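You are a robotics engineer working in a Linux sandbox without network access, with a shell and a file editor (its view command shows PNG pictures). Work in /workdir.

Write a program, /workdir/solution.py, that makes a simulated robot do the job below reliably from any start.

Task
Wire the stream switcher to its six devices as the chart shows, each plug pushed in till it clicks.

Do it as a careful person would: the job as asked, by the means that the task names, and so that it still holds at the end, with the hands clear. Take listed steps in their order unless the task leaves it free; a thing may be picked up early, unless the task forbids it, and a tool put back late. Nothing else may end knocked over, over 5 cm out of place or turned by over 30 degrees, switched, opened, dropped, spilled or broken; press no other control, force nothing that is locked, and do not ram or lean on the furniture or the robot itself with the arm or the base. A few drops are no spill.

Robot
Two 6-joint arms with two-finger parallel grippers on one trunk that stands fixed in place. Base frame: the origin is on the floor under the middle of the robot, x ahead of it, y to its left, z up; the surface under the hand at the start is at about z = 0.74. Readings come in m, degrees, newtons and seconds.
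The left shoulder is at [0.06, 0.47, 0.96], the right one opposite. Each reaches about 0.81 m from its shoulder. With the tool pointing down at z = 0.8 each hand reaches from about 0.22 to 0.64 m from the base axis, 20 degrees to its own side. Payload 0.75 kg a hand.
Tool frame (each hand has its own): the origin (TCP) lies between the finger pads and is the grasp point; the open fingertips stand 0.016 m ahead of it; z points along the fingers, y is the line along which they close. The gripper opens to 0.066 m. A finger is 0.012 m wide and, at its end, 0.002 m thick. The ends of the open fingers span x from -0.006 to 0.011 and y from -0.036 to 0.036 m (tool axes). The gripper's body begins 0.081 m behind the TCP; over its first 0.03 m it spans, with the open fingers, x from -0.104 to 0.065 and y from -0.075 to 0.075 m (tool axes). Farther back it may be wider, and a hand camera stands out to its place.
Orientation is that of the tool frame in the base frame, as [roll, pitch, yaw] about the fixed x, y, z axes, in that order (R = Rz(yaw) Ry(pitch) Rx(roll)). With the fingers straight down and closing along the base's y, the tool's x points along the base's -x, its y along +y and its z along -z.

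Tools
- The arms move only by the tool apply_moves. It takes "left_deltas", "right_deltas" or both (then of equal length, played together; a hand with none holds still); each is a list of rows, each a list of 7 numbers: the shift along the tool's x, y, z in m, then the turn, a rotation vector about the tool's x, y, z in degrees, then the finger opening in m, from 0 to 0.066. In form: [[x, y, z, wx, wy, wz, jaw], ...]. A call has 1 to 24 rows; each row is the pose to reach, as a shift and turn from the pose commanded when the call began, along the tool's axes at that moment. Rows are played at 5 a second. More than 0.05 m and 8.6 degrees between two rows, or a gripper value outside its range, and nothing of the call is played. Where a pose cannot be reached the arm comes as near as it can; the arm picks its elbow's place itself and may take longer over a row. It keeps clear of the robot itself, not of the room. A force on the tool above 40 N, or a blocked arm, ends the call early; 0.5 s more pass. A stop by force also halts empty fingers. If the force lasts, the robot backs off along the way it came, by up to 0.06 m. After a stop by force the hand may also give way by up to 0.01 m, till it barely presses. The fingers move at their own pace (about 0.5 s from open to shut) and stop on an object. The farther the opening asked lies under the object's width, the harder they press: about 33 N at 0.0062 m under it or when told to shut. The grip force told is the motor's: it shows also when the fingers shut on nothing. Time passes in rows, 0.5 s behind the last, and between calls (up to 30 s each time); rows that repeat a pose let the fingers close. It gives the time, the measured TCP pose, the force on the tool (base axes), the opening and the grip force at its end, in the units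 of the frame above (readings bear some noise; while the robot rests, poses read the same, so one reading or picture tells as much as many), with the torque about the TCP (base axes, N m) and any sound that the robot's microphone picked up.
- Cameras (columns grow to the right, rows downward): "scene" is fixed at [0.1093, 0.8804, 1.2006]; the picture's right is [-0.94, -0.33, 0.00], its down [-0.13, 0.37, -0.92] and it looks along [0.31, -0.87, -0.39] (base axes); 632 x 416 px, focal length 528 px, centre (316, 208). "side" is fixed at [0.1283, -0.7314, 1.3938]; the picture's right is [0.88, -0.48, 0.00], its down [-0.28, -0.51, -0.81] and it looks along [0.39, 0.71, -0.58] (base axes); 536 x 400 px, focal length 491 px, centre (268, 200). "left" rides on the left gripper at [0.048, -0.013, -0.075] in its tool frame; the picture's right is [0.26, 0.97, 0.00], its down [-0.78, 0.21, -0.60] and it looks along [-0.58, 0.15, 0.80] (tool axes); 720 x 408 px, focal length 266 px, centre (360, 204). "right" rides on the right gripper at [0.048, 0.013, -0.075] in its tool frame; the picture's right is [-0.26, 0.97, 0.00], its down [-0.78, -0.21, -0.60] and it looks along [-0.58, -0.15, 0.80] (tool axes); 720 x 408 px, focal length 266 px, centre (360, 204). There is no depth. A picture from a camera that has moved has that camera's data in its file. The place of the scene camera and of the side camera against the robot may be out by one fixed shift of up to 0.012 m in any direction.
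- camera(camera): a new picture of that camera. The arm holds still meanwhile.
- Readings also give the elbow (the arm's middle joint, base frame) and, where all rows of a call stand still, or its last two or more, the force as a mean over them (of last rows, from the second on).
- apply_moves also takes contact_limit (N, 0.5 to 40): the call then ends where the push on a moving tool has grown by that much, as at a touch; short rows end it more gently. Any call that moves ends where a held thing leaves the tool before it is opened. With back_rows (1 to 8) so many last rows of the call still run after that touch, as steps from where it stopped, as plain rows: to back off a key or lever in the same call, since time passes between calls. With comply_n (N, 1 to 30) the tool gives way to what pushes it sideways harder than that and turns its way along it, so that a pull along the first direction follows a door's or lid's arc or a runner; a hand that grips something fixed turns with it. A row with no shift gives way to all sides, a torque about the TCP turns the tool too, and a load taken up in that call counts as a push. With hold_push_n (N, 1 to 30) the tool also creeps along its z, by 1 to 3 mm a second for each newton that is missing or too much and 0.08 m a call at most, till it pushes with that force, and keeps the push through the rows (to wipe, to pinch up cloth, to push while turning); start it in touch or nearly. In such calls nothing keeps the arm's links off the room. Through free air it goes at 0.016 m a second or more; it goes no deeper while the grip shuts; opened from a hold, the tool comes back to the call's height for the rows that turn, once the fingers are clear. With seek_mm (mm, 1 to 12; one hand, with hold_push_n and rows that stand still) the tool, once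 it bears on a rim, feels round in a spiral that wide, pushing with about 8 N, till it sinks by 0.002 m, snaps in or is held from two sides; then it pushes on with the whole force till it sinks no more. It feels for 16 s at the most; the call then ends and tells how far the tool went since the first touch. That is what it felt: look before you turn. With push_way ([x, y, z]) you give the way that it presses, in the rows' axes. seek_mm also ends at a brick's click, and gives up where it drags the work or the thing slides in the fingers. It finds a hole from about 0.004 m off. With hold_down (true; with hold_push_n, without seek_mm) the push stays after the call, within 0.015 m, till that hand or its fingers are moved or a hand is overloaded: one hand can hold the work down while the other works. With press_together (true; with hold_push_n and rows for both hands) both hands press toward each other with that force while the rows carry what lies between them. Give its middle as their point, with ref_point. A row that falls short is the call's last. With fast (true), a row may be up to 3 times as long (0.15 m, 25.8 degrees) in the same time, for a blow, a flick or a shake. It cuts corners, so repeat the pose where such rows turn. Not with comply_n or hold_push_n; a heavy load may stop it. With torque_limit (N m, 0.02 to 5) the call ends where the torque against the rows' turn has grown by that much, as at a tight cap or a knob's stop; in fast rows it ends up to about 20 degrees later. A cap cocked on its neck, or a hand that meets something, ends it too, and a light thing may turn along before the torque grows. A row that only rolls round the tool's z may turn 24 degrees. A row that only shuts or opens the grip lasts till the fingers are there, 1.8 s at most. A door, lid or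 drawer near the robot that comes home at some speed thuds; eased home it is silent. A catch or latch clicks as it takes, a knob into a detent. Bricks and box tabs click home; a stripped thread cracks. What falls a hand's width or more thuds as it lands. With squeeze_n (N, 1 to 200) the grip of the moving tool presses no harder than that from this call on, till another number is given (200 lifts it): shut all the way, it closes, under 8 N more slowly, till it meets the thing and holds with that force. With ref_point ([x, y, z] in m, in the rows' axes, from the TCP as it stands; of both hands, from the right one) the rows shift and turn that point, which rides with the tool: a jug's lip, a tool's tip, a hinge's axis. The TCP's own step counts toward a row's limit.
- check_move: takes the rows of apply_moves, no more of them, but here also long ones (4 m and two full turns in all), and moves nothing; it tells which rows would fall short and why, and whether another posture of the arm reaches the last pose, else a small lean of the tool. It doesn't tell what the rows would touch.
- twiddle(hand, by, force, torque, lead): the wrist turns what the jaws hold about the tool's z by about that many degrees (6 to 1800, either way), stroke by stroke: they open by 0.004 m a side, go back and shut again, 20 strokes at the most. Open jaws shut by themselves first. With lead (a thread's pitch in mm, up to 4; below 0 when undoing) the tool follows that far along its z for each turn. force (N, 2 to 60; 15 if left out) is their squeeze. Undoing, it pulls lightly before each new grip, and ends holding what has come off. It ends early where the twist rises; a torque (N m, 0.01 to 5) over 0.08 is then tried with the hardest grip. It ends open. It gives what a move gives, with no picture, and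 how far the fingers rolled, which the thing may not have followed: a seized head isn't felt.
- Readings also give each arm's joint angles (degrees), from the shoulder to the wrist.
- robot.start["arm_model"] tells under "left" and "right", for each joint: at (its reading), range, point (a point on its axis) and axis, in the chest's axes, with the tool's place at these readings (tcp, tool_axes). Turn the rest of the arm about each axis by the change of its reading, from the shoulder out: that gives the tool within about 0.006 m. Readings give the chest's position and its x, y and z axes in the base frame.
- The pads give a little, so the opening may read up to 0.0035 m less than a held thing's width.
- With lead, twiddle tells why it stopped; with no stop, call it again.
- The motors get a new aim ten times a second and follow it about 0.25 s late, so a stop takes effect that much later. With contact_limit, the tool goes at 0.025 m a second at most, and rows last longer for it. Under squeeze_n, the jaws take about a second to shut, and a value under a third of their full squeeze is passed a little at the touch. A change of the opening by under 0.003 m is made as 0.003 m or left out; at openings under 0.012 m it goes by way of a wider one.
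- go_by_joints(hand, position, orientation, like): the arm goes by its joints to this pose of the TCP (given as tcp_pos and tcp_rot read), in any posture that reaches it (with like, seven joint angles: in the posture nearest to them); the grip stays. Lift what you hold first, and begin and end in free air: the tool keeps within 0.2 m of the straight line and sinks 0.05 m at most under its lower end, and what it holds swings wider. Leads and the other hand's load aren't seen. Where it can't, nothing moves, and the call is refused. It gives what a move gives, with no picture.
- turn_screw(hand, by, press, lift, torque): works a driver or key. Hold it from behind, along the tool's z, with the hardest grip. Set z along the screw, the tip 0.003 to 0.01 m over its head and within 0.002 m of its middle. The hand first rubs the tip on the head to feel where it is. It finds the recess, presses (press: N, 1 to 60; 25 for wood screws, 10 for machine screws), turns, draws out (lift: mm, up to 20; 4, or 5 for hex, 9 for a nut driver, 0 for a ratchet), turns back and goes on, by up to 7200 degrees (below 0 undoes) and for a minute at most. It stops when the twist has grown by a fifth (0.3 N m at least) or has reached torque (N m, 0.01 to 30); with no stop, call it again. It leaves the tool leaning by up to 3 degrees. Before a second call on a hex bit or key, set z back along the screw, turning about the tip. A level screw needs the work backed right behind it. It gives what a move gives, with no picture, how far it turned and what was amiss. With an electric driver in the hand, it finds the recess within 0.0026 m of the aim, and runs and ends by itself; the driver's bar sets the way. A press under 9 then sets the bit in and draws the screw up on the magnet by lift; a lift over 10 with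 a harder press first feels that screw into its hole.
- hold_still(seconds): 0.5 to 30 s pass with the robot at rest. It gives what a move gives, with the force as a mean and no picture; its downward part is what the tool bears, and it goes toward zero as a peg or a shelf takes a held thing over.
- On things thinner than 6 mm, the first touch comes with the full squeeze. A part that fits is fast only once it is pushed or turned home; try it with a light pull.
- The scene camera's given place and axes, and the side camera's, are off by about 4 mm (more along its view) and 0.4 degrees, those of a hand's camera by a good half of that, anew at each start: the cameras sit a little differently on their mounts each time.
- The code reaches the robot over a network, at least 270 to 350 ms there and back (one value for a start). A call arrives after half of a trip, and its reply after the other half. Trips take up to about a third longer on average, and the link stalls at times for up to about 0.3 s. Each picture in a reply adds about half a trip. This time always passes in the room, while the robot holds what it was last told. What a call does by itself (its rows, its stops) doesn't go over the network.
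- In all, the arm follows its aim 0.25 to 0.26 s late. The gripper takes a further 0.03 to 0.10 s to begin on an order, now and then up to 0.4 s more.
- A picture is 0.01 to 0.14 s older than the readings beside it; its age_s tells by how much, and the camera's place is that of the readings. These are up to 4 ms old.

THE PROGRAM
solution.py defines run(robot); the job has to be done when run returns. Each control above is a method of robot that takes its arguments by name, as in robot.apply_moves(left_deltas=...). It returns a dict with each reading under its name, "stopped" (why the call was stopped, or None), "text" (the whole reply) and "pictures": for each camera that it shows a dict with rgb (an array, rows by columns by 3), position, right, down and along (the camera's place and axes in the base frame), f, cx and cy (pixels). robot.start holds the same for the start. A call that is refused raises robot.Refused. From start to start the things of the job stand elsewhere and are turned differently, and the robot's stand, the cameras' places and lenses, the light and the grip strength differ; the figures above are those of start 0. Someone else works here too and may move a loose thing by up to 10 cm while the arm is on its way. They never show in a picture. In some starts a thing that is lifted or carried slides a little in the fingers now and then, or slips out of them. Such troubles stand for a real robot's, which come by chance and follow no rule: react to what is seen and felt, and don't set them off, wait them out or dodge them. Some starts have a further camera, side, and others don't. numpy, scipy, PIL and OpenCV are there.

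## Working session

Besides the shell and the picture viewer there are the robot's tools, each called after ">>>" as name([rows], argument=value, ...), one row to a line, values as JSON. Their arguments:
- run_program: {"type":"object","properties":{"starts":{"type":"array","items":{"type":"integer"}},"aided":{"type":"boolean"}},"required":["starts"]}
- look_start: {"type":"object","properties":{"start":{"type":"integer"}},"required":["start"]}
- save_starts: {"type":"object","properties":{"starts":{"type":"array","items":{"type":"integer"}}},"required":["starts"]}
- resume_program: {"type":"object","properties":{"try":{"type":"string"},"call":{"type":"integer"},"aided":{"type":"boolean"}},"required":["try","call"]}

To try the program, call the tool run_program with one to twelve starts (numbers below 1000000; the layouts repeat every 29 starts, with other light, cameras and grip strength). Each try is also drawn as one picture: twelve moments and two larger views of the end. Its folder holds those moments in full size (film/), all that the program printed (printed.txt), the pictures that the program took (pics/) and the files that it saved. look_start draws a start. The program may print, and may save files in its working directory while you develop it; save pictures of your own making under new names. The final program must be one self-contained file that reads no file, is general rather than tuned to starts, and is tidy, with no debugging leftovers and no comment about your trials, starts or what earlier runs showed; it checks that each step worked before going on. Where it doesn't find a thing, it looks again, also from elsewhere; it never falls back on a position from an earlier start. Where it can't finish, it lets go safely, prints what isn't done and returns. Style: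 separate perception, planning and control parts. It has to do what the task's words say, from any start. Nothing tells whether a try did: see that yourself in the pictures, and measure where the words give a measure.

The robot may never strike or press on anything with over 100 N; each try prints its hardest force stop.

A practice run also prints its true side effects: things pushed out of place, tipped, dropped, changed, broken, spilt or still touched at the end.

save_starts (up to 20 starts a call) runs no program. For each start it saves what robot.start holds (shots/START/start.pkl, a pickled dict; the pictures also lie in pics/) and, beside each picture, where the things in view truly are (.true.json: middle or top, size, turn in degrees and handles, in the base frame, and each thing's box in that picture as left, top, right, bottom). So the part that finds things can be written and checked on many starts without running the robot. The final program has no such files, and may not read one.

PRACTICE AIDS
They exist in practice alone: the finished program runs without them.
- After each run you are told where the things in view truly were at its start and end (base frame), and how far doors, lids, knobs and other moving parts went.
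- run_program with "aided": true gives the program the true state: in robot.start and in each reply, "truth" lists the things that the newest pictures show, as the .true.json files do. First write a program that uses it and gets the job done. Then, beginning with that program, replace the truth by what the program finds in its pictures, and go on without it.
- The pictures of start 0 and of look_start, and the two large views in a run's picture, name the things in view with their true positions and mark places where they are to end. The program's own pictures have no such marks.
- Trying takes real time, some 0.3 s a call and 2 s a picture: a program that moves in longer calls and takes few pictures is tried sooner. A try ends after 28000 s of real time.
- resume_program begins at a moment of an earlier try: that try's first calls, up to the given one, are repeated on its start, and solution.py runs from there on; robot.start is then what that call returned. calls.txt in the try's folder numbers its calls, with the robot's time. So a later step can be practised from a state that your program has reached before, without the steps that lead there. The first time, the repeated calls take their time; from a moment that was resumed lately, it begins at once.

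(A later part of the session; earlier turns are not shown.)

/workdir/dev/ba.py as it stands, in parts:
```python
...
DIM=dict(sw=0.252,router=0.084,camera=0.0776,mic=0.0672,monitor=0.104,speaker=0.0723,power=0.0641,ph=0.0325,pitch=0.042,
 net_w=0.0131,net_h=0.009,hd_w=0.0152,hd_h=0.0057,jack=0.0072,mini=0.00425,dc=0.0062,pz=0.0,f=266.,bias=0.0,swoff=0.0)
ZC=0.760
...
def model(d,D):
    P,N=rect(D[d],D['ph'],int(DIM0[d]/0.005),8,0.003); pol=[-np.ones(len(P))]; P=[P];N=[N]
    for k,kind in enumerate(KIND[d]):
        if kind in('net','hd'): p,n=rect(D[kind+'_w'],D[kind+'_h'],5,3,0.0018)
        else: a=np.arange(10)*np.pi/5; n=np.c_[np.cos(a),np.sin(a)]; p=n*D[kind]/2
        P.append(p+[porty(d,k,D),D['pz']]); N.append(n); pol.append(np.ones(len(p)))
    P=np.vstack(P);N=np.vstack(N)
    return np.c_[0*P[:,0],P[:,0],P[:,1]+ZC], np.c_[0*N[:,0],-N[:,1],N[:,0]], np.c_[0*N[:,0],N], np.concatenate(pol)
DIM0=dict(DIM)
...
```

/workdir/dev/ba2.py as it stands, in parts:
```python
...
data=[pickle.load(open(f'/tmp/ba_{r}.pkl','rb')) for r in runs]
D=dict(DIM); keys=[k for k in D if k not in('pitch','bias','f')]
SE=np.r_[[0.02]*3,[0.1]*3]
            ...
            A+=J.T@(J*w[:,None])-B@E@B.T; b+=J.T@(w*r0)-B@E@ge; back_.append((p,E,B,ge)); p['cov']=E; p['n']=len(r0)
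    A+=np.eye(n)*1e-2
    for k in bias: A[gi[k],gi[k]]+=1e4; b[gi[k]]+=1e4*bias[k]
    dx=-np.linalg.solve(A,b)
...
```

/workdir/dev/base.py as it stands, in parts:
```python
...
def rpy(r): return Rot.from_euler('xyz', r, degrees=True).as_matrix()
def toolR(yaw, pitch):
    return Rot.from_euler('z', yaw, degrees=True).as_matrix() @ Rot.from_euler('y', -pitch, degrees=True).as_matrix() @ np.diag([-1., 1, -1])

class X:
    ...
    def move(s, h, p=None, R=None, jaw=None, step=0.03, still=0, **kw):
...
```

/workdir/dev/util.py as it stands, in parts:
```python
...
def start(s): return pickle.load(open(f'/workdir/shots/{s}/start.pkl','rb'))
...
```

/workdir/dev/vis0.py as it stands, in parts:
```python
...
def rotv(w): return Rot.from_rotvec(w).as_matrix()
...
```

```bash
cd /workdir/dev && python3 - <<'E'
s=open('ba.py').read()
s=s.replace("bias=0.0,swoff=0.0)","bias=0.0,tx=0.0,hx=0.0,swoff=0.0)")
s=s.replace("    return np.c_[0*P[:,0],P[:,0],P[:,1]+ZC]","    pl=np.concatenate(pol); X=np.where(pl>0,D['hx'],np.where(N[:,1]>0.5,D['tx'],0))\n    return np.c_[X,P[:,0],P[:,1]+ZC]")
open('ba.py','w').write(s)
s=open('ba2.py').read()
s=s.replace("    A+=np.eye(n)*1e-2","    A+=np.eye(n)*1e-2\n    for k in bias: A[gi[k]+1,gi[k]+1]+=1e9").replace("('pitch','bias','f')","('pitch','bias','f','pz')")
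open('ba2.py','w').write(s)
E
python3 ba2.py | sed 's/np.float64//g'
cat > armfit.py <<'E'
from ba import *
runs=['006_start1','006_start2','006_start15','004_start0']
data,D,F=pickle.load(open('/tmp/ba_all.pkl','rb'))
def axes(am,q):
    R=np.eye(3); t=np.array([0,0,0.96]); out=[]
    for j in range(7):
        a=np.array(am['axis'][j]); pt=np.array(am['point'][j])
        if j==2: continue
        out.append((R@a,R@pt+t)); Rj=rotv(a*np.radians(q[j]-am['at'][j])); t=R@(pt-Rj@pt)+t; R=R@Rj
    return out
for r,(P,poses) in enumerate(data):
    st=start(int(runs[r].split('start')[1])); P=[p for p in P if p['n']>100]
    NP=16; n=4+2*NP; rows=[]
    for p in P:
        h=int(p['hand']=='right'); ax=axes(st['arm_model'][p['hand']],p['q']); c=p['position']; J=np.zeros((6,n))
        J[:3,:3]=np.eye(3); J[:3,3]=np.cross([0,0,1],c-[0.55,0,0]); J[5,3]=1
        o=4+h*NP
        for j,(a,pt) in enumerate(ax): J[:3,o+j]=np.cross(a,c-pt); J[3:,o+j]=a
        Rt=Rot.from_euler('xyz',p['rot'],degrees=True).as_matrix(); J[:3,o+6:o+9]=Rt; J[3:,o+9:o+12]=Rt
        pts=[ax[2][1],ax[4][1],p['tcp']]; mass=[(0.5*(ax[1][1]+pts[0]),0.9),(0.5*(pts[0]+pts[1]),0.9),(0.5*(pts[1]+pts[2]),0.9)]
        for k,(j,ms) in enumerate(((1,mass),(2,mass[1:]),(3,mass[2:]),(4,mass[2:]))):
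            tau=sum(np.cross(x-ax[j][1],[0,0,-9.8*m])@ax[j][0] for x,m in ms); J[:,o+12+k]=J[:,o+j]*tau
        rows.append(J)
    sg=np.r_[0.03,0.03,0.003,0.1,np.tile(np.r_[[0.02]*3,[0.05]*3,[0.003]*3,[0.004]*3,[0.005]*4],2)]
    A=np.diag(sg**-2.); b=np.zeros(n)
    for p,J in zip(P,rows):
        W=np.linalg.inv(p['cov']+np.diag(np.r_[[0.0005]*3,[0.002]*3]**2)); A+=J.T@W@J; b+=J.T@W@p['e']
    x=np.linalg.solve(A,b); print(runs[r],'gauge',x[:4])
    for h in(0,1): v=x[4+h*NP:4+(h+1)*NP]; print('  joints',np.degrees(v[:6]).round(2),'mount',(v[6:9]*1e3).round(1),np.degrees(v[9:12]).round(2),'flex deg/Nm',np.degrees(v[12:]).round(2))
    E=[]
    for p,J in zip(P,rows):
        e=p['e']-J@x; tip=e[:3]+np.cross(e[3:],p['tcp']+[0.04,0,-0.01]-p['position']); E.append(np.r_[tip*1e3,np.degrees(e[3:])])
        if r==0: print('   ',p['hand'][0],p['tcp'].round(3),p['n'],E[-1][:3].round(1),E[-1][3:].round(2))
    print('  rms',np.sqrt(np.mean(np.square(E),0)).round(2))
E
python3 armfit.py
```

```text
5 28617 0.115
4 28590 0.12
3 28615 0.07
2.5 28612 0.068
2 28606 0.068
2 28596 0.067
{'sw': (252.01), 'router': (84.0), 'camera': (77.62), 'mic': (67.32), 'monitor': (104.2), 'speaker': (72.34), 'power': (63.85), 'ph': (32.59), 'pitch': 42.0, 'net_w': (12.96), 'net_h': (8.87), 'hd_w': (15.09), 'hd_h': (5.65), 'jack': (7.13), 'mini': (4.17), 'dc': (6.24), 'pz': 0.0, 'f': (266.0), 'bias': 0.0, 'tx': (-0.15), 'hx': (-0.34), 'swoff': (0.06)}
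{(0, 'left'): (-0.06), (0, 'right'): (0.04), (1, 'left'): (0.05), (1, 'right'): (-0.08), (2, 'left'): (0.05), (2, 'right'): (-0.0), (3, 'left'): (0.03), (3, 'right'): (-0.01)}
{(0, 'left'): (266.0), (0, 'right'): (266.0), (1, 'left'): (266.0), (1, 'right'): (266.0), (2, 'left'): (266.0), (2, 'right'): (266.0), (3, 'left'): (266.0), (3, 'right'): (266.0)}
006_start1 gauge [ 0.0011  0.0126 -0.0021  0.0319]
  joints [-0.27 -0.26  0.03  2.11 -2.64 -4.29] mount [ 1.1 -0.4  0.2] [-0.11 -0.58  0.03] flex deg/Nm [ 0.04 -0.02 -0.23  0.13]
  joints [-1.42 -0.07  0.1   2.32 -0.35 -1.14] mount [4.2 0.9 1.3] [-0.16 -0.27 -0.  ] flex deg/Nm [-0.02  0.05  0.12  0.18]
    l [0.462 0.355 0.903] 132 [ 0.2 -0.4  1. ] [0.11 0.31 0.11]
    l [0.456 0.301 0.897] 175 [ 0.  -0.5  0.3] [0.06 0.08 0.05]
    l [0.456 0.242 0.9  ] 216 [-0.5 -0.4 -0.1] [ 0.05 -0.15  0.02]
    l [0.458 0.181 0.9  ] 255 [-0.4 -0.4 -0. ] [ 0.06 -0.17 -0.01]
    l [0.458 0.121 0.901] 311 [-0.3 -0.1  0.1] [-0.03 -0.19 -0.08]
    l [0.459 0.062 0.903] 351 [-0.5  0.   0.3] [-0.1  -0.18 -0.15]
    l [0.46  0.031 0.837] 234 [0.1 0.2 0. ] [-0.11 -0.03 -0.07]
    l [0.465 0.089 0.836] 230 [ 0.2 -0.1 -0.2] [-0.05  0.04 -0.  ]
    l [0.476 0.149 0.84 ] 208 [-0.   0.  -0.1] [0.01 0.04 0.02]
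    l [0.472 0.217 0.825] 104 [ 0.5 -0.   0.2] [-0.01  0.2   0.09]
    l [0.475 0.275 0.849] 136 [-0.1  0.1  0.2] [0.06 0.2  0.09]
    l [0.48  0.334 0.832] 129 [-0.1 -0.1  0.9] [0.06 0.23 0.12]
    l [0.469 0.123 0.841] 251 [-0.   0.1 -0.5] [ 0.03 -0.04  0.01]
    l [0.468 0.118 0.832] 234 [ 0.1  0.3 -0. ] [ 0.02 -0.06 -0.01]
    l [0.469 0.117 0.846] 261 [-0.1  0.2 -0.3] [ 0.01 -0.04 -0.01]
    l [0.467 0.12  0.829] 226 [ 0.   0.4 -0.1] [-0.   -0.07 -0.02]
    l [0.47  0.12  0.833] 236 [0.1 0.3 0.1] [ 0.02 -0.04 -0.03]
    l [0.468 0.119 0.842] 254 [ 0.   0.3 -0.2] [ 0.01 -0.07  0.01]
    l [0.378 0.297 0.897] 108 [ 8.2 -1.2 -5.3] [-0.65  0.51 -0.65]
    r [ 0.456 -0.358  0.9  ] 204 [-0.1  0.3  0.1] [ 0.03 -0.03 -0.01]
    r [ 0.458 -0.301  0.899] 254 [-0.1  0.2  0.2] [ 0.04 -0.07  0.  ]
    r [ 0.457 -0.242  0.898] 280 [-0.   0.2  0. ] [ 0.04 -0.13  0.02]
    r [ 0.457 -0.182  0.9  ] 345 [-0.1  0.   0.1] [-0.01 -0.12 -0.  ]
    r [ 0.457 -0.124  0.899] 398 [-0.2 -0.  -0. ] [ 0.02 -0.14  0.02]
    r [ 0.459 -0.063  0.898] 427 [-0.3 -0.5 -0.1] [-0.01 -0.12 -0.01]
    r [ 0.466 -0.029  0.869] 374 [-0.2 -0.3  0.1] [-0.01 -0.   -0.  ]
    r [ 0.449 -0.089  0.827] 122 [0.3 0.2 0.4] [-0.04  0.08 -0.08]
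    r [ 0.453 -0.148  0.844] 302 [ 0.1 -0.   0. ] [-0.02  0.06 -0.01]
    r [ 0.464 -0.218  0.828] 164 [0.4 0.2 0.2] [-0.04  0.13 -0.03]
    r [ 0.47  -0.277  0.864] 224 [ 0.  -0.2 -0.1] [-0.04  0.01 -0.09]
    r [ 0.478 -0.336  0.841] 227 [-0.3  0.1 -0.8] [0.12 0.2  0.11]
    r [ 0.468 -0.118  0.83 ] 320 [ 0.1  0.1 -0. ] [-0.02  0.11 -0.01]
    r [ 0.468 -0.123  0.84 ] 352 [ 0.1 -0.   0.1] [0.   0.04 0.  ]
    r [ 0.47  -0.12   0.843] 352 [-0.2 -0.1  0. ] [-0.02  0.01 -0.  ]
    r [ 0.468 -0.123  0.829] 312 [-0.1 -0.1 -0.1] [-0.03  0.09 -0.01]
    r [ 0.472 -0.121  0.833] 334 [ 0.   0.1 -0.2] [-0.01  0.07 -0.01]
    r [ 0.467 -0.122  0.842] 350 [-0.  -0.2  0. ] [-0.02  0.02  0.  ]
    r [ 0.379 -0.298  0.896] 112 [ 0.5 -0.2 -0.9] [ 0.07 -0.27  0.11]
    r [ 0.379 -0.299  0.896] 126 [ 0.8 -0.6  0.5] [0.14 0.13 0.13]
  rms [1.34 0.31 0.91 0.12 0.15 0.12]
006_start2 gauge [-0.0037  0.0035 -0.0039  0.0165]
  joints [-0.13 -0.32 -0.04 -0.22 -0.52  0.91] mount [-1.4  0.2  2.5] [-0.25  0.06 -0.01] flex deg/Nm [ 0.04  0.    0.   -0.08]
  joints [-0.96  0.63 -0.76  2.66  0.49  1.12] mount [ 0.7  0.1 -1.6] [ 0.04 -0.15  0.01] flex deg/Nm [-0.06  0.09  0.15  0.05]
  rms [1.4  0.33 0.99 0.17 0.16 0.17]
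006_start15 gauge [-0.0007  0.0056 -0.0011  0.0054]
  joints [ 0.46  0.64 -0.4  -2.03  1.18  1.03] mount [-1.8  0.9  4. ] [-0.31 -0.04 -0.01] flex deg/Nm [-0.02  0.06  0.02 -0.08]
  joints [-1.36  0.52 -0.27  3.74  0.74 -3.79] mount [ 1.9 -0.3  0.2] [-0.18  0.22 -0.02] flex deg/Nm [-0.07  0.11  0.13 -0.05]
  rms [0.23 0.23 0.3  0.06 0.09 0.06]
004_start0 gauge [-0.0022  0.0145 -0.004   0.0153]
  joints [ 2.28 -0.08  0.16 -4.36 -3.14  1.07] mount [ 0.3 -1.9  1.8] [-0.05  0.16 -0.  ] flex deg/Nm [ 0.04 -0.15  0.25 -0.02]
  joints [-0.89 -0.2  -0.44 -0.16  2.36 -1.53] mount [-1.5  1.9  0.1] [ 0.01 -0.09 -0.02] flex deg/Nm [ 0.04  0.   -0.06 -0.01]
  rms [0.42 0.44 0.24 0.22 0.15 0.35]
```

```bash
cd /workdir/dev && cat > track.py <<'E'
from vis0 import *
np.set_printoptions(precision=2,suppress=True,linewidth=200)
def axes(am,q):
    R=np.eye(3); t=np.array([0,0,0.96]); out=[]
    for j in range(7):
        a=np.array(am['axis'][j]); pt=np.array(am['point'][j])
        if j==2: continue
        out.append((R@a,R@pt+t)); Rj=rotv(a*np.radians(q[j]-am['at'][j])); t=R@(pt-Rj@pt)+t; R=R@Rj
    return out,R@np.array(am['tcp'])+t
rows={}
for run in ('006_start1','006_start2','006_start15','004_start0'):
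    st=start(int(run.split('start')[1])); log=pickle.load(open(f'../runs/{run}/log.pkl','rb')); prev={h:np.array(st[h+'_joint angles']) for h in('left','right')}
    for e in log:
        if e[0]!='move': continue
        _,h,p,R,r=e; q=np.array(r[h+'_joint angles']); ax,fk=axes(st['arm_model'][h],q); t=np.array(r[h+'_tcp_pos'])
        J=np.array([np.r_[np.cross(a,t-pt),a] for a,pt in ax]).T
        d=np.degrees(np.linalg.solve(J,np.r_[p-t,Rot.from_matrix(R@Rot.from_euler('xyz',r[h+'_tcp_rot'],degrees=True).as_matrix().T).as_rotvec()]))
        tau=J.T@np.r_[r[h+'_contact_force'],r[h+'_moment']]
        dq=np.delete(q-prev[h],2); prev[h]=q; rows.setdefault((run,h),[]).append((dq,d,tau,(fk-t)*1e3,np.delete(q,2)))
for k,v in rows.items():
    dq,d,tau,fk,q=map(np.array,zip(*v)); print(k,'fk err',abs(fk).max(0))
    print('   up  ',np.array([np.median(d[dq[:,j]>1,j]) for j in range(6)]),np.array([np.std(d[dq[:,j]>1,j]) for j in range(6)]))
    print('   down',np.array([np.median(d[dq[:,j]<-1,j]) for j in range(6)]),np.array([np.std(d[dq[:,j]<-1,j]) for j in range(6)]),'k Nm/deg',np.array([np.polyfit(d[:,j],tau[:,j],1) for j in range(6)]).T.ravel())
for dq,d,tau,fk,q in rows['006_start1','left'][:32]: print(dq,d,tau)
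E
python3 track.py
```

```text
('006_start1', 'right') fk err [0.51 0.71 0.53]
   up   [ 0.08  0.39  0.68 -0.   -0.01  0.2 ] [0.09 0.21 0.45 0.32 0.29 0.26]
   down [-0.22 -1.   -0.63 -0.3  -0.32 -0.26] [0.11 0.35 0.19 0.23 0.25 0.29] k Nm/deg [-1.56 -0.45 -3.37  0.34  0.04 -0.09 -0.12  0.21 -0.19  0.08 -0.11  0.01]
('006_start1', 'left') fk err [0.5  0.56 0.62]
   up   [ 0.18  0.45  0.62 -0.25  0.1   0.58] [0.16 0.13 0.36 0.47 0.32 0.22]
   down [-0.24 -0.81 -0.5  -0.53 -0.15 -0.11] [0.13 0.36 0.28 0.34 0.24 0.37] k Nm/deg [-1.91 -0.51 -3.06  0.09 -1.17 -0.12  0.01  0.3  -0.24  0.08 -0.08  0.03]
('006_start2', 'right') fk err [0.48 0.46 0.76]
   up   [0.11 0.37 0.6  0.25 0.18 0.19] [0.13 0.21 0.47 0.19 0.2  0.13]
   down [-0.25 -0.83 -0.78 -0.03 -0.31 -0.36] [0.12 0.41 0.18 0.34 0.27 0.22] k Nm/deg [-0.88 -0.63 -3.41  0.22  2.05 -0.1  -0.06  0.11 -0.17  0.   -0.2  -0.  ]
('006_start2', 'left') fk err [0.53 0.55 0.59]
   up   [0.25 0.48 0.48 0.05 0.19 0.51] [0.16 0.2  0.34 0.31 0.29 0.42]
   down [-0.23 -0.62 -0.54 -0.55  0.04 -0.39] [0.13 0.3  0.24 0.35 0.23 0.39] k Nm/deg [-1.28 -0.59 -3.86  0.21 -0.42 -0.09  0.    0.24 -0.3   0.1   0.07  0.02]
('006_start15', 'right') fk err [0.56 0.64 0.68]
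   up   [ 0.14  0.47  0.44 -0.57  0.16  0.62] [0.11 0.15 0.39 0.08 0.15 0.19]
   down [-0.23 -0.94 -0.63 -0.97 -0.2   0.17] [0.17 0.29 0.18 0.39 0.21 0.26] k Nm/deg [-1.27 -0.78 -3.48  0.23  0.39 -0.09  0.05  0.12 -0.25  0.23 -0.28  0.06]
('006_start15', 'left') fk err [0.54 0.54 0.78]
   up   [ 0.14  0.43  0.61 -0.27 -0.06  0.64] [0.15 0.18 0.25 0.21 0.19 0.25]
   down [-0.31 -0.89 -0.57 -0.62 -0.35  0.06] [0.12 0.49 0.13 0.37 0.29 0.45] k Nm/deg [-1.58 -0.4  -3.95  0.26 -0.02 -0.03 -0.1   0.32  0.55  0.22 -0.13  0.02]
('004_start0', 'right') fk err [0.63 0.55 0.62]
   up   [ 0.27  0.49  0.64 -0.89  0.02  0.83] [0.12 0.16 0.2  1.04 0.22 1.12]
   down [-0.35 -1.11 -0.63 -1.36 -0.12  0.56] [0.12 0.42 0.21 1.19 0.21 0.97] k Nm/deg [ 0.3  -0.18 -3.35  0.03 -0.92 -0.02 -0.    0.31  0.3   0.18  0.41  0.03]
('004_start0', 'left') fk err [0.5  0.55 0.75]
   up   [ 0.13  0.32  0.42 -0.21  0.32  0.51] [0.18 0.21 0.2  1.25 0.19 1.05]
   down [-0.42 -0.74 -0.43 -0.9  -0.6  -0.05] [0.17 0.56 0.35 1.25 0.14 1.11] k Nm/deg [ 0.08  0.05 -4.11 -0.01 -1.92  0.   -0.09  0.27  0.6   0.07  0.38 -0.01]
[-33.4 -10.3  37.3  -8.5 -47.5 -26.9] [-0.22 -0.01  0.62 -1.32 -0.14  0.22] [ 0.58 -1.19 -1.3   0.2  -0.37  0.08]
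[ 8.2  3.5 -3.9 -3.8  2.6 10.2] [ 0.31  0.24 -0.75 -1.23  0.27  0.86] [-0.62  0.43  2.71 -0.09  1.49 -0.11]
[ 7.7  4.7 -7.5 -2.4  4.3  8.5] [ 0.24  0.66 -0.9  -1.04  0.15  0.72] [-0.51  0.45  2.99  0.07  1.7  -0.06]
[  6.5   6.5 -10.3  -1.3   5.3   6.1] [ 0.21  0.32 -0.38 -0.86 -0.08  0.63] [-0.2   0.71  3.24  0.24  1.87 -0.06]
[  5.4   7.4 -12.5  -0.5   6.4   4.1] [ 0.08  0.44 -0.35 -0.68 -0.17  0.55] [-1.02  1.    3.44  0.05  2.12 -0.08]
[  4.5   9.2 -16.4   0.    8.2   2.4] [ 0.17  0.41 -0.09 -0.49 -0.59  0.54] [-1.03  1.24  3.77  0.08  2.66 -0.06]
[  7.8  11.9  -3.6 -23.2  -2.   33.7] [-0.01  0.46 -0.24 -0.39 -0.36  0.45] [-2.03  0.67  3.29  0.36  2.73 -0.05]
[ -3.6 -10.3  20.8  -6.9 -12.1   3.1] [-0.22 -1.04  0.34 -0.41 -0.12  0.44] [ 2.05  0.48 -2.85 -0.28 -2.36 -0.05]
[ -7.4  -8.4  13.9   0.6 -12.1  -8. ] [-0.26 -0.9   0.45 -0.54 -0.37 -0.11] [ 1.4   0.78 -2.2  -0.17 -1.63  0.06]
[-5.  -4.  11.1 -7.2 -3.6 10.8] [-0.27 -0.82  0.34 -0.18  0.21  0.04] [ 0.8   0.97 -2.01 -0.32 -1.35 -0.06]
[ -9.7  -9.5   9.5   6.4 -10.3 -20.6] [-0.56 -0.79  0.65 -0.57 -0.21 -0.3 ] [ 1.05  1.2  -1.82  0.02 -1.26  0.11]
[-12.5  -1.1   4.5  24.5 -10.  -41.1] [-0.39 -0.79  0.63 -1.51  0.42  0.77] [ 0.59  0.7  -1.47  0.07 -0.77  0.06]
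[ 27.4  13.1 -22.9 -22.8  20.7  47.1] [ 0.27  0.6  -0.83 -0.53  0.41  0.64] [-0.71 -0.45  1.86  0.03  1.21 -0.17]
[ 1.7  2.4 -4.5  1.2  2.7  0.1] [ 0.2   0.49 -0.61 -0.21  0.04 -0.05] [-1.06  0.27  2.57  0.38  1.48  0.07]
[ 1.7  2.4 -4.3  1.3  2.4 -0.5] [ 0.13  0.62 -0.92  0.09  0.15 -0.42] [-0.82  0.53  2.84  0.41  1.61  0.05]
[-1.2 -0.8  3.2 -1.1 -2.1  0. ] [-0.23 -1.15  0.62 -0.49 -0.31  0.46] [ 0.94  0.63 -2.47 -0.28 -1.68 -0.03]
[ 0.  -2.3  0.   1.7  1.6 -1.9] [-0.2  -0.96 -0.18  0.12  0.24 -0.59] [ 1.09  1.32 -1.07  0.06 -1.25  0.06]
[ 0.   0.6  0.3 -1.8 -1.7  2.1] [-0.26  0.57  0.24 -0.31 -0.15  0.3 ] [ 0.58 -1.69 -1.64 -0.27 -0.44 -0.06]
[ 0.   2.5  0.2 -2.4 -1.8  2.9] [-0.22  0.44  0.42 -0.39 -0.15  0.43] [ 0.58 -1.53 -1.14 -0.2  -0.24 -0.07]
[-0.1 -0.7  0.   2.2  1.7 -2.5] [-0.22 -1.19  0.04 -0.25 -0.04 -0.07] [ 0.95  1.83  0.29  0.28 -0.62  0.03]
[-1.8  0.4 -3.4  1.9  0.4 -3.7] [-0.23  0.5  -0.5  -0.25 -0.18 -0.16] [-1.28  0.32  2.73  0.32  1.65  0.05]
[ 1.6 -0.4  2.6 -1.4 -0.1  2.9] [ 0.05 -1.16  0.77 -0.63 -0.33  0.61] [ 0.54  0.87 -2.33 -0.34 -1.65 -0.05]
[ 1.9 -2.   3.5 -1.6 -0.1  3.5] [ 0.11 -1.1   0.86 -0.67 -0.26  0.75] [ 0.91  0.34 -2.72 -0.42 -1.76 -0.08]
[-1.6  0.5 -2.6  1.3  0.1 -2.8] [-0.26  0.34 -0.19 -0.24 -0.28 -0.12] [-0.63  0.66  2.98  0.51  1.52  0.05]
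[-22.1 -24.3  19.2  44.5  20.3 -53.5] [-0.04 -0.38 -0.18 -0.67  0.75  0.31] [ 0.65 -0.17 -2.62  0.32 -1.68  0.07]
[ 0.  -0.1  0.1  0.1  0.1 -0.2] [-0.1  -0.29 -0.33 -0.78  0.63  0.3 ] [ 0.1   0.09 -2.68  0.12 -1.85  0.09]
[ 0.   0.   0.  -0.2  0.4  0. ] [-0.04 -0.24 -0.36 -0.58  0.29  0.35] [ 0.08  0.49 -0.49  0.02 -0.63 -0.06]
[ 0.  -0.1  0.   0.1  0.   0. ] [-0.04 -0.24 -0.34 -0.63  0.18  0.38] [-0.1   0.51 -0.57 -0.02 -0.66  0.05]
[0.  0.  0.  0.  0.1 0. ] [-0.01 -0.24 -0.31 -0.68  0.07  0.43] [ 0.06  0.09 -0.64  0.01 -0.54  0.04]
[0. 0. 0. 0. 0. 0.] [-0.06 -0.21 -0.35 -0.68  0.08  0.38] [ 0.2   0.31 -0.82  0.07 -0.67  0.04]
[0.  0.  0.1 0.1 0.  0. ] [-0.02 -0.18 -0.38 -0.79  0.12  0.48] [ 0.03  0.12 -1.2  -0.03 -0.79  0.  ]
[  6.7 -19.2   2.1   0.   17.1   6.8] [ 0.62 -0.17 -0.31 -0.71 -0.02  0.88] [-0.15  0.49 -0.57 -0.15 -0.77 -0.1 ]
```

```bash
cd /workdir && cat > dev/kin.py <<'E'
def rotv(w): return Rot.from_rotvec(w).as_matrix()
def logr(R): return Rot.from_matrix(R).as_rotvec()
class Kin:
    def __init__(s, st, h):
        m = st['arm_model'][h]; keep = [0, 1, 3, 4, 5, 6]; c = np.array(st['chest position'])
        s.at = np.radians(m['at'])[keep]; s.ax = np.array(m['axis'])[keep]; s.ax /= np.linalg.norm(s.ax, axis=1, keepdims=True)
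        s.pt = np.array(m['point'])[keep]+c; s.tcp = np.array(m['tcp'])+c; s.R = Rot.from_matrix(np.array(m['tool_axes']).T).as_matrix(); s.rng = np.radians(m['range'])[keep]
    def fk(s, q):
        R = np.eye(3); t = np.zeros(3); A = []; P = []
        for j in range(6):
            A.append(R@s.ax[j]); P.append(R@s.pt[j]+t); Rj = rotv(s.ax[j]*(q[j]-s.at[j])); t = R@(s.pt[j]-Rj@s.pt[j])+t; R = R@Rj
        p = R@s.tcp+t; A = np.array(A)
        return R@s.R, p, np.c_[np.cross(A, p-np.array(P)), A].T
    def ik(s, R, p, q, n=30):
        q = q.copy()
        for i in range(n):
            R0, p0, J = s.fk(q); e = np.r_[p-p0, logr(R@R0.T)*0.2]; J = J*np.array([1, 1, 1, .2, .2, .2])[:, None]
            d = np.linalg.solve(J.T@J+1e-6*np.eye(6), J.T@e); q = np.clip(q+d*min(1, 0.3/(abs(d).max()+1e-12)), s.rng[:, 0], s.rng[:, 1])
        return q, np.linalg.norm(e)
E
cat > dev/e3.py <<'E'
def run(robot):
    x = X(robot); x.verbose = False; h = 'left'; K = Kin(robot.start, h)
    rd = lambda r: np.radians(np.delete(r[h+'_joint angles'], 2))
    def fine(r): return K.ik(rpy(r[h+'_tcp_rot']), np.array(r[h+'_tcp_pos']), rd(r), 3)[0]
    x.move('right', [0.3, -0.3, 1.0], toolR(0, 0), 0.0)
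    out = []
    for P, pit in (([0.48, 0.10, 0.82], 25), ([0.46, 0.33, 0.82], 15)):
        r = x.move(h, P, toolR(0, pit), 0.0); q0 = K.ik(toolR(0, pit), np.array(P), rd(r))[0]
        for a in [0, .2, .4, .6, .8, 1, 1.2, 1.4, 'w', 1.2, 1, .8, .6, .4, .2, 0, -.2, -.4, -.6, -.8, -1, -1.2, 'w', 'j', -1.3, -1.4, 1, 1.1, -1, 0]:
            if a == 'w': r = robot.hold_still(seconds=3)
            elif a == 'j': r = x.move(h, jaw=0.02-x.jaw[h], still=1)
            else:
                R, p, _ = K.fk(q0+np.radians(a)); r = x.move(h, p, R)
            out.append((a, np.degrees(fine(r)-q0), np.degrees(rd(r)-q0), r[h+'_contact_force'], r[h+'_moment'], r['time'], q0))
    pickle.dump(out, open('out.pkl', 'wb'))
E
cat dev/base.py dev/kin.py dev/e3.py > solution.py; cd dev; cat base.py kin.py > bk.py; python3 - <<'E'
from bk import *
from util import *
st=start(0); K=Kin(st,'left'); print(K.fk(K.at)[0].round(3))
np.set_printoptions(precision=0,suppress=True,linewidth=200)
for x,y in ((0.56,0.40),(0.56,0.2),(0.56,0.1),(0.56,0.05),(0.56,0.02),(0.56,0.0),(0.56,-0.03),(0.42,0.45),(0.42,0.3),(0.42,0),(0.42,-0.05),(0.42,-0.1)):
    print(x,y,end=' ')
    for pit in (10,20,30,40,48):
        q,e=K.ik(toolR(0,pit),np.array([x,y,0.77]),K.at,60); print(np.degrees(q[1:]) if e<1e-4 else f'-- {e*1e3:.0f} --',end=' ')
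    print()
E
```

```text
[[-1.     0.004 -0.014]
 [ 0.003  1.     0.017]
 [ 0.014  0.017 -1.   ]]
0.56 0.4 [39. 89. -2. 42. 10.] [36. 99. -7. 26. 15.] [ 34. 107. -27.  11.  36.] [  34.  114. -135.   10.  144.] [  35.  118. -157.   22.  166.] 
0.56 0.2 [51. 66. -6. 55. 33.] [ 47.  77. -16.  41.  43.] [ 44.  86. -35.  29.  61.] [ 43.  92. -66.  24.  93.] [ 44.  96. -93.  27. 121.] 
0.56 0.1 [67. 33. -7. 72. 40.] [ 59.  52. -16.  55.  48.] [ 55.  63. -30.  43.  61.] [ 53.  71. -50.  36.  81.] [ 53.  75. -69.  35. 100.] 
0.56 0.05 -- 116 -- -- 29 -- [ 64.  45. -27.  53.  59.] [ 61.  55. -44.  44.  75.] [ 60.  61. -60.  41.  91.] 
0.56 0.02 -- 147 -- -- 118 -- -- 42 -- [ 67.  42. -40.  51.  71.] [ 66.  49. -54.  46.  85.] 
0.56 0.0 -- 154 -- -- 139 -- -- 166 -- -- 46 -- -- 13 -- 
0.56 -0.03 -- 159 -- -- 167 -- -- 148 -- -- 192 -- -- 38 -- 
0.42 0.45 [ 21. 126.  -2.  23.   5.] [ 19. 134. -10.   8.  14.] [  19.  140. -166.    9.  170.] -- 9 -- -- 15 -- 
0.42 0.3 [ 26. 117.  -9.  29.  35.] [ 24. 124. -34.  18.  61.] [ 24. 129. -86.  16. 115.] [  26.  134. -120.   26.  152.] [  29.  137. -130.   38.  165.] 
0.42 0 [59. 50. -9. 66. 59.] [ 55.  59. -20.  56.  68.] [ 53.  66. -35.  50.  81.] [ 53.  71. -51.  48.  96.] [ 54.  74. -63.  49. 108.] 
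0.42 -0.05 -- 138 -- [ 69.  32. -18.  70.  66.] [ 64.  44. -31.  61.  76.] [ 63.  51. -44.  57.  88.] [ 63.  54. -56.  56.  98.] 
0.42 -0.1 -- 151 -- -- 128 -- -- 158 -- -- 179 -- -- 29 -- 
```

>>> run_program(starts=[0])

```text
start 0: the program ran to its end; ended at 82 s after 63 calls; force stops 0; side effects: none; picture: runs/007_start0/film.png
truly, at the start (base frame, m): yellow lead middle [0.346, 0.283, 0.744]; yellow plug middle [0.47, 0.308, 0.746], turned -94.0 degrees; yellow plug middle [0.465, 0.238, 0.746], turned -94.0 degrees; red lead middle [0.343, -0.02, 0.743]; red plug middle [0.464, 0.012, 0.746], turned -92.0 degrees; red plug middle [0.462, -0.058, 0.746], turned -92.0 degrees; purple lead middle [0.334, 0.357, 0.744]; purple plug middle [0.452, 0.421, 0.747], turned -76.0 degrees; purple plug middle [0.469, 0.353, 0.747], turned -77.0 degrees; white lead middle [0.319, 0.136, 0.743]; white plug middle [0.437, 0.177, 0.746], turned -87.0 degrees; white plug middle [0.441, 0.107, 0.746], turned -87.0 degrees; blue lead middle [0.36, -0.312, 0.743]; blue plug middle [0.485, -0.29, 0.746], turned -96.0 degrees; blue plug middle [0.477, -0.36, 0.746], turned -96.0 degrees; green lead middle [0.388, -0.141, 0.743]
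truly, at the end (base frame, m): yellow lead middle [0.346, 0.283, 0.744]; yellow plug middle [0.47, 0.308, 0.746], turned -94.0 degrees; yellow plug middle [0.465, 0.238, 0.746], turned -94.0 degrees; red lead middle [0.343, -0.02, 0.743]; red plug middle [0.464, 0.012, 0.746], turned -92.0 degrees; red plug middle [0.462, -0.058, 0.746], turned -92.0 degrees; purple lead middle [0.334, 0.357, 0.744]; purple plug middle [0.452, 0.421, 0.747], turned -76.0 degrees; purple plug middle [0.469, 0.353, 0.747], turned -77.0 degrees; white lead middle [0.319, 0.136, 0.743]; white plug middle [0.437, 0.177, 0.746], turned -87.0 degrees; white plug middle [0.441, 0.107, 0.746], turned -87.0 degrees; blue lead middle [0.36, -0.312, 0.743]; blue plug middle [0.485, -0.29, 0.746], turned -96.0 degrees; blue plug middle [0.477, -0.36, 0.746], turned -96.0 degrees; green lead middle [0.388, -0.141, 0.743]
```

```bash
cd /workdir && python3 - <<'E'
import pickle,glob,numpy as np
np.set_printoptions(precision=2,suppress=True,linewidth=200,floatmode='fixed')
for o in pickle.load(open(sorted(glob.glob('runs/*/out.pkl'))[-1],'rb')): print(o[0],o[1][:3],o[2][3:].round(1),o[3],o[5])
E
```

```text
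0 [ 0.22 -0.42  0.22] [ 0.60  0.40 -0.90] [-6.7, 6.7, 2.9] 6.3
0.2 [ 0.17 -0.05  0.14] [ 0.50  0.60 -0.70] [-7.1, 8.3, 1.8] 7.3
0.4 [0.20 0.15 0.14] [0.40 0.80 0.20] [-4.3, 5.7, 2.2] 8.3
0.6 [0.27 0.21 0.20] [0.70 0.70 0.40] [0.0, 0.6, 3.5] 9.3
0.8 [0.56 0.41 0.28] [0.90 0.80 0.70] [2.4, -2.4, 3.6] 10.3
1 [0.81 0.78 0.38] [1.00 1.30 0.80] [-0.3, 2.6, 2.5] 11.3
1.2 [1.00 0.89 0.34] [1.10 1.40 1.00] [1.3, -0.9, 3.2] 12.3
1.4 [1.30 1.16 0.72] [1.20 1.80 1.30] [-1.4, 2.3, 2.3] 13.3
w [1.34 1.23 0.78] [1.20 1.80 1.40] [-0.7, 1.9, 2.3] 17.1
1.2 [1.37 1.27 0.71] [1.30 1.50 1.30] [2.2, -2.8, 1.7] 18.2
1 [1.34 1.30 0.69] [1.10 1.20 1.20] [1.9, -1.5, 0.9] 19.2
0.8 [1.18 1.36 0.45] [1.10 1.50 0.90] [-5.5, 5.2, -1.1] 20.2
0.6 [0.75 1.31 0.50] [1.30 0.90 0.10] [-1.2, 0.6, -1.9] 21.2
0.4 [0.68 1.37 0.31] [1.00 0.80 0.10] [-2.7, 2.1, -3.1] 22.2
0.2 [0.41 1.33 0.16] [ 0.80  0.50 -0.00] [1.7, -3.0, -4.2] 23.2
0 [ 0.33  1.31 -0.04] [ 0.70  0.60 -0.20] [-1.9, 0.7, -4.3] 24.2
-0.2 [ 0.13  1.16 -0.20] [ 0.00  0.30 -0.30] [1.4, -1.2, -5.1] 25.3
-0.4 [-0.07  0.83 -0.25] [ 0.10  0.00 -0.40] [1.2, -2.3, -4.7] 26.3
-0.6 [-0.32  0.79 -0.57] [ 0.10  0.00 -0.80] [-0.8, 0.4, -5.6] 27.3
-0.8 [-0.35  0.49 -0.60] [-0.40 -0.10 -0.80] [-0.5, -1.1, -4.4] 28.3
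-1 [-0.75  0.27 -0.74] [-0.50 -0.60 -0.90] [-0.9, -0.6, -6.2] 29.4
-1.2 [-0.85  0.08 -0.95] [-0.70 -0.60 -1.30] [-1.3, -0.2, -4.8] 30.4
w [-0.90 -0.10 -0.98] [-0.70 -0.60 -1.30] [0.1, -0.4, -4.6] 34.2
j [-0.94  0.00 -1.19] [-0.80 -1.00 -1.30] [1.6, -1.8, -3.2] 35.6
-1.3 [-0.97 -0.11 -1.23] [-0.80 -0.90 -1.30] [-2.7, 0.2, -4.8] 36.7
-1.4 [-1.17 -0.11 -1.45] [-0.80 -0.80 -1.70] [0.7, -2.4, -5.3] 37.8
1 [0.91 0.65 0.23] [1.10 1.10 0.60] [1.8, -0.8, 2.4] 39.0
1.1 [0.92 0.64 0.76] [1.30 1.00 1.00] [-0.2, 1.1, 2.4] 39.9
-1 [-0.77  0.24 -0.70] [-0.60 -0.40 -0.90] [-0.6, -0.1, -6.2] 41.1
0 [-0.50  0.24 -0.71] [ 0.30  0.10 -0.80] [5.3, -3.9, -0.4] 42.1
0 [ 0.18  0.88 -0.66] [ 1.30  0.40 -0.70] [7.2, -3.7, -3.8] 45.6
0.2 [ 0.15  0.84 -0.26] [ 1.30  0.30 -0.70] [7.8, -3.7, -4.2] 46.6
0.4 [ 0.13  0.86 -0.19] [ 1.90  0.30 -0.90] [6.3, -2.7, -4.2] 47.6
0.6 [0.38 0.79 0.14] [ 1.80  0.60 -0.60] [5.4, -1.0, -1.9] 48.6
0.8 [0.56 0.77 0.47] [ 1.80  0.60 -0.10] [5.1, -1.0, 1.6] 49.6
1 [0.62 0.77 0.63] [2.30 0.90 0.10] [2.6, -1.0, 0.7] 50.6
1.2 [0.93 0.77 0.75] [2.30 1.30 0.20] [0.5, -0.1, 1.3] 51.6
1.4 [1.19 0.86 0.92] [2.30 1.40 0.50] [2.0, -0.2, 2.3] 52.6
w [1.25 0.90 1.10] [2.30 1.40 0.60] [0.3, 0.7, 2.0] 56.4
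1.2 [1.28 0.95 1.03] [2.30 1.50 0.60] [-3.4, 1.3, 2.2] 57.4
1 [1.31 1.00 0.95] [2.10 1.10 0.50] [-1.3, 0.0, -0.4] 58.4
0.8 [1.28 1.04 0.89] [1.90 1.20 0.30] [-5.2, 1.3, -0.7] 59.4
0.6 [1.10 0.99 0.95] [1.70 0.80 0.10] [-2.3, -0.3, -3.6] 60.4
0.4 [0.89 1.01 0.70] [1.60 0.80 0.00] [-2.4, 0.5, -4.6] 61.4
0.2 [0.64 0.99 0.58] [ 1.40  0.30 -0.10] [-0.8, -0.8, -4.4] 62.5
0 [0.38 0.74 0.46] [ 1.10  0.30 -0.70] [-0.1, -0.7, -4.4] 63.6
-0.2 [0.12 0.44 0.28] [ 1.40 -0.20 -1.10] [0.7, -2.1, -4.4] 64.7
-0.4 [-0.05  0.40 -0.03] [ 0.80 -0.20 -1.10] [-1.8, -0.9, -5.5] 65.7
-0.6 [-0.28  0.21 -0.21] [ 0.90 -0.40 -1.30] [-0.9, -0.2, -4.5] 66.7
-0.8 [-0.52  0.08 -0.44] [ 0.90 -0.60 -1.60] [-2.0, -0.1, -5.6] 67.7
-1 [-0.54 -0.02 -0.88] [ 0.40 -0.80 -1.60] [1.4, -0.9, -4.0] 68.7
-1.2 [-0.73 -0.21 -0.92] [-0.10 -0.90 -1.80] [0.3, -0.2, -3.5] 69.7
w [-0.76 -0.26 -1.05] [-0.10 -0.90 -1.80] [0.4, -0.4, -5.2] 73.5
j [-0.78 -0.29 -1.06] [-0.20 -1.00 -1.80] [-0.3, 0.0, -4.0] 74.9
-1.3 [-0.96 -0.33 -1.13] [-0.20 -0.90 -2.00] [-1.7, -0.1, -5.5] 75.9
-1.4 [-1.23 -0.34 -1.18] [ 0.40 -1.10 -2.90] [-1.2, 0.3, -6.2] 76.9
1 [0.67 0.53 0.50] [1.90 0.70 0.00] [1.9, 0.3, 2.9] 78.1
1.1 [0.73 0.68 0.56] [2.40 1.10 0.20] [2.5, -0.9, 3.7] 79.2
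-1 [-0.66 -0.25 -0.53] [ 0.20 -0.60 -1.30] [-1.4, -0.8, -4.4] 80.4
0 [-0.28 -0.30 -0.36] [ 0.90 -0.20 -1.20] [4.1, -0.8, 0.6] 81.4
```

```bash
cd /workdir; ls; ls dev runs; wc -l dev/*.py; cat dev/base.py dev/kin.py
```

```text
dev
pics
runs
shots
solution.py
start0
view
dev:
armfit.py
ba.py
ba2.py
ba3.py
base.py
bk.py
e1.py
e2.py
e3.py
kin.py
mont.py
track.py
util.py
vis0.py

runs:
003_start0
004_start0
005_start0
006_start1
006_start15
006_start2
007_start0
   34 dev/armfit.py
  129 dev/ba.py
   45 dev/ba2.py
   44 dev/ba3.py
   30 dev/base.py
   49 dev/bk.py
   17 dev/e1.py
   19 dev/e2.py
   15 dev/e3.py
   19 dev/kin.py
   17 dev/mont.py
   24 dev/track.py
   28 dev/util.py
   52 dev/vis0.py
  522 total
import os, pickle, time
import numpy as np
from scipy.spatial.transform import Rotation as Rot

def rpy(r): return Rot.from_euler('xyz', r, degrees=True).as_matrix()
def toolR(yaw, pitch):
    return Rot.from_euler('z', yaw, degrees=True).as_matrix() @ Rot.from_euler('y', -pitch, degrees=True).as_matrix() @ np.diag([-1., 1, -1])

class X:
    def __init__(s, robot):
        s.robot = robot; s.verbose = True; s.log = []; s.last = robot.start
        s.cmd = {h: (np.array(robot.start[h+'_tcp_pos']), rpy(robot.start[h+'_tcp_rot'])) for h in ('left', 'right')}
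        s.jaw = {h: 0.066 for h in s.cmd}
    def move(s, h, p=None, R=None, jaw=None, step=0.03, still=0, **kw):
        p0, R0 = s.cmd[h]
        p = p0 if p is None else np.array(p); R = R0 if R is None else R
        if jaw is not None: s.jaw[h] = jaw
        d = R0.T @ (p - p0); w = Rot.from_matrix(R0.T @ R).as_rotvec(degrees=True)
        n = int(max(1, np.ceil(np.linalg.norm(d)/step), np.ceil(np.linalg.norm(w)/7)))
        rows = [list(d*k/n)+list(w*k/n)+[s.jaw[h]] for k in list(range(1, n+1))+[n]*still]
        r = s.robot.apply_moves(**{h+'_deltas': rows}, **kw)
        s.cmd[h] = (p, R); s.last = r
        extra = [l for l in r['text'].split('\n') if not l.startswith(('left', 'right', 'chest', 'time'))]
        if s.verbose: print(h, np.round(p, 4), '->', r[h+'_tcp_pos'], r[h+'_tcp_rot'], 'F', r[h+'_contact_force'], 'w', r[h+'_gripper_width'], r[h+'_grasp_force'], r['stopped'], r['time'], extra)
        s.log.append(('move', h, p, R, r))
        return r
    def pic(s, c):
        r = s.robot.camera(camera=c); s.log.append(('pic', c, r, s.last)); return r
    def save(s):
        pickle.dump(s.log, open('log.pkl', 'wb'))
def rotv(w): return Rot.from_rotvec(w).as_matrix()
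def logr(R): return Rot.from_matrix(R).as_rotvec()
class Kin:
    def __init__(s, st, h):
        m = st['arm_model'][h]; keep = [0, 1, 3, 4, 5, 6]; c = np.array(st['chest position'])
        s.at = np.radians(m['at'])[keep]; s.ax = np.array(m['axis'])[keep]; s.ax /= np.linalg.norm(s.ax, axis=1, keepdims=True)
        s.pt = np.array(m['point'])[keep]+c; s.tcp = np.array(m['tcp'])+c; s.R = Rot.from_matrix(np.array(m['tool_axes']).T).as_matrix(); s.rng = np.radians(m['range'])[keep]
    def fk(s, q):
        R = np.eye(3); t = np.zeros(3); A = []; P = []
        for j in range(6):
            A.append(R@s.ax[j]); P.append(R@s.pt[j]+t); Rj = rotv(s.ax[j]*(q[j]-s.at[j])); t = R@(s.pt[j]-Rj@s.pt[j])+t; R = R@Rj
        p = R@s.tcp+t; A = np.array(A)
        return R@s.R, p, np.c_[np.cross(A, p-np.array(P)), A].T
    def ik(s, R, p, q, n=30):
        q = q.copy()
        for i in range(n):
            R0, p0, J = s.fk(q); e = np.r_[p-p0, logr(R@R0.T)*0.2]; J = J*np.array([1, 1, 1, .2, .2, .2])[:, None]
            d = np.linalg.solve(J.T@J+1e-6*np.eye(6), J.T@e); q = np.clip(q+d*min(1, 0.3/(abs(d).max()+1e-12)), s.rng[:, 0], s.rng[:, 1])
        return q, np.linalg.norm(e)
```

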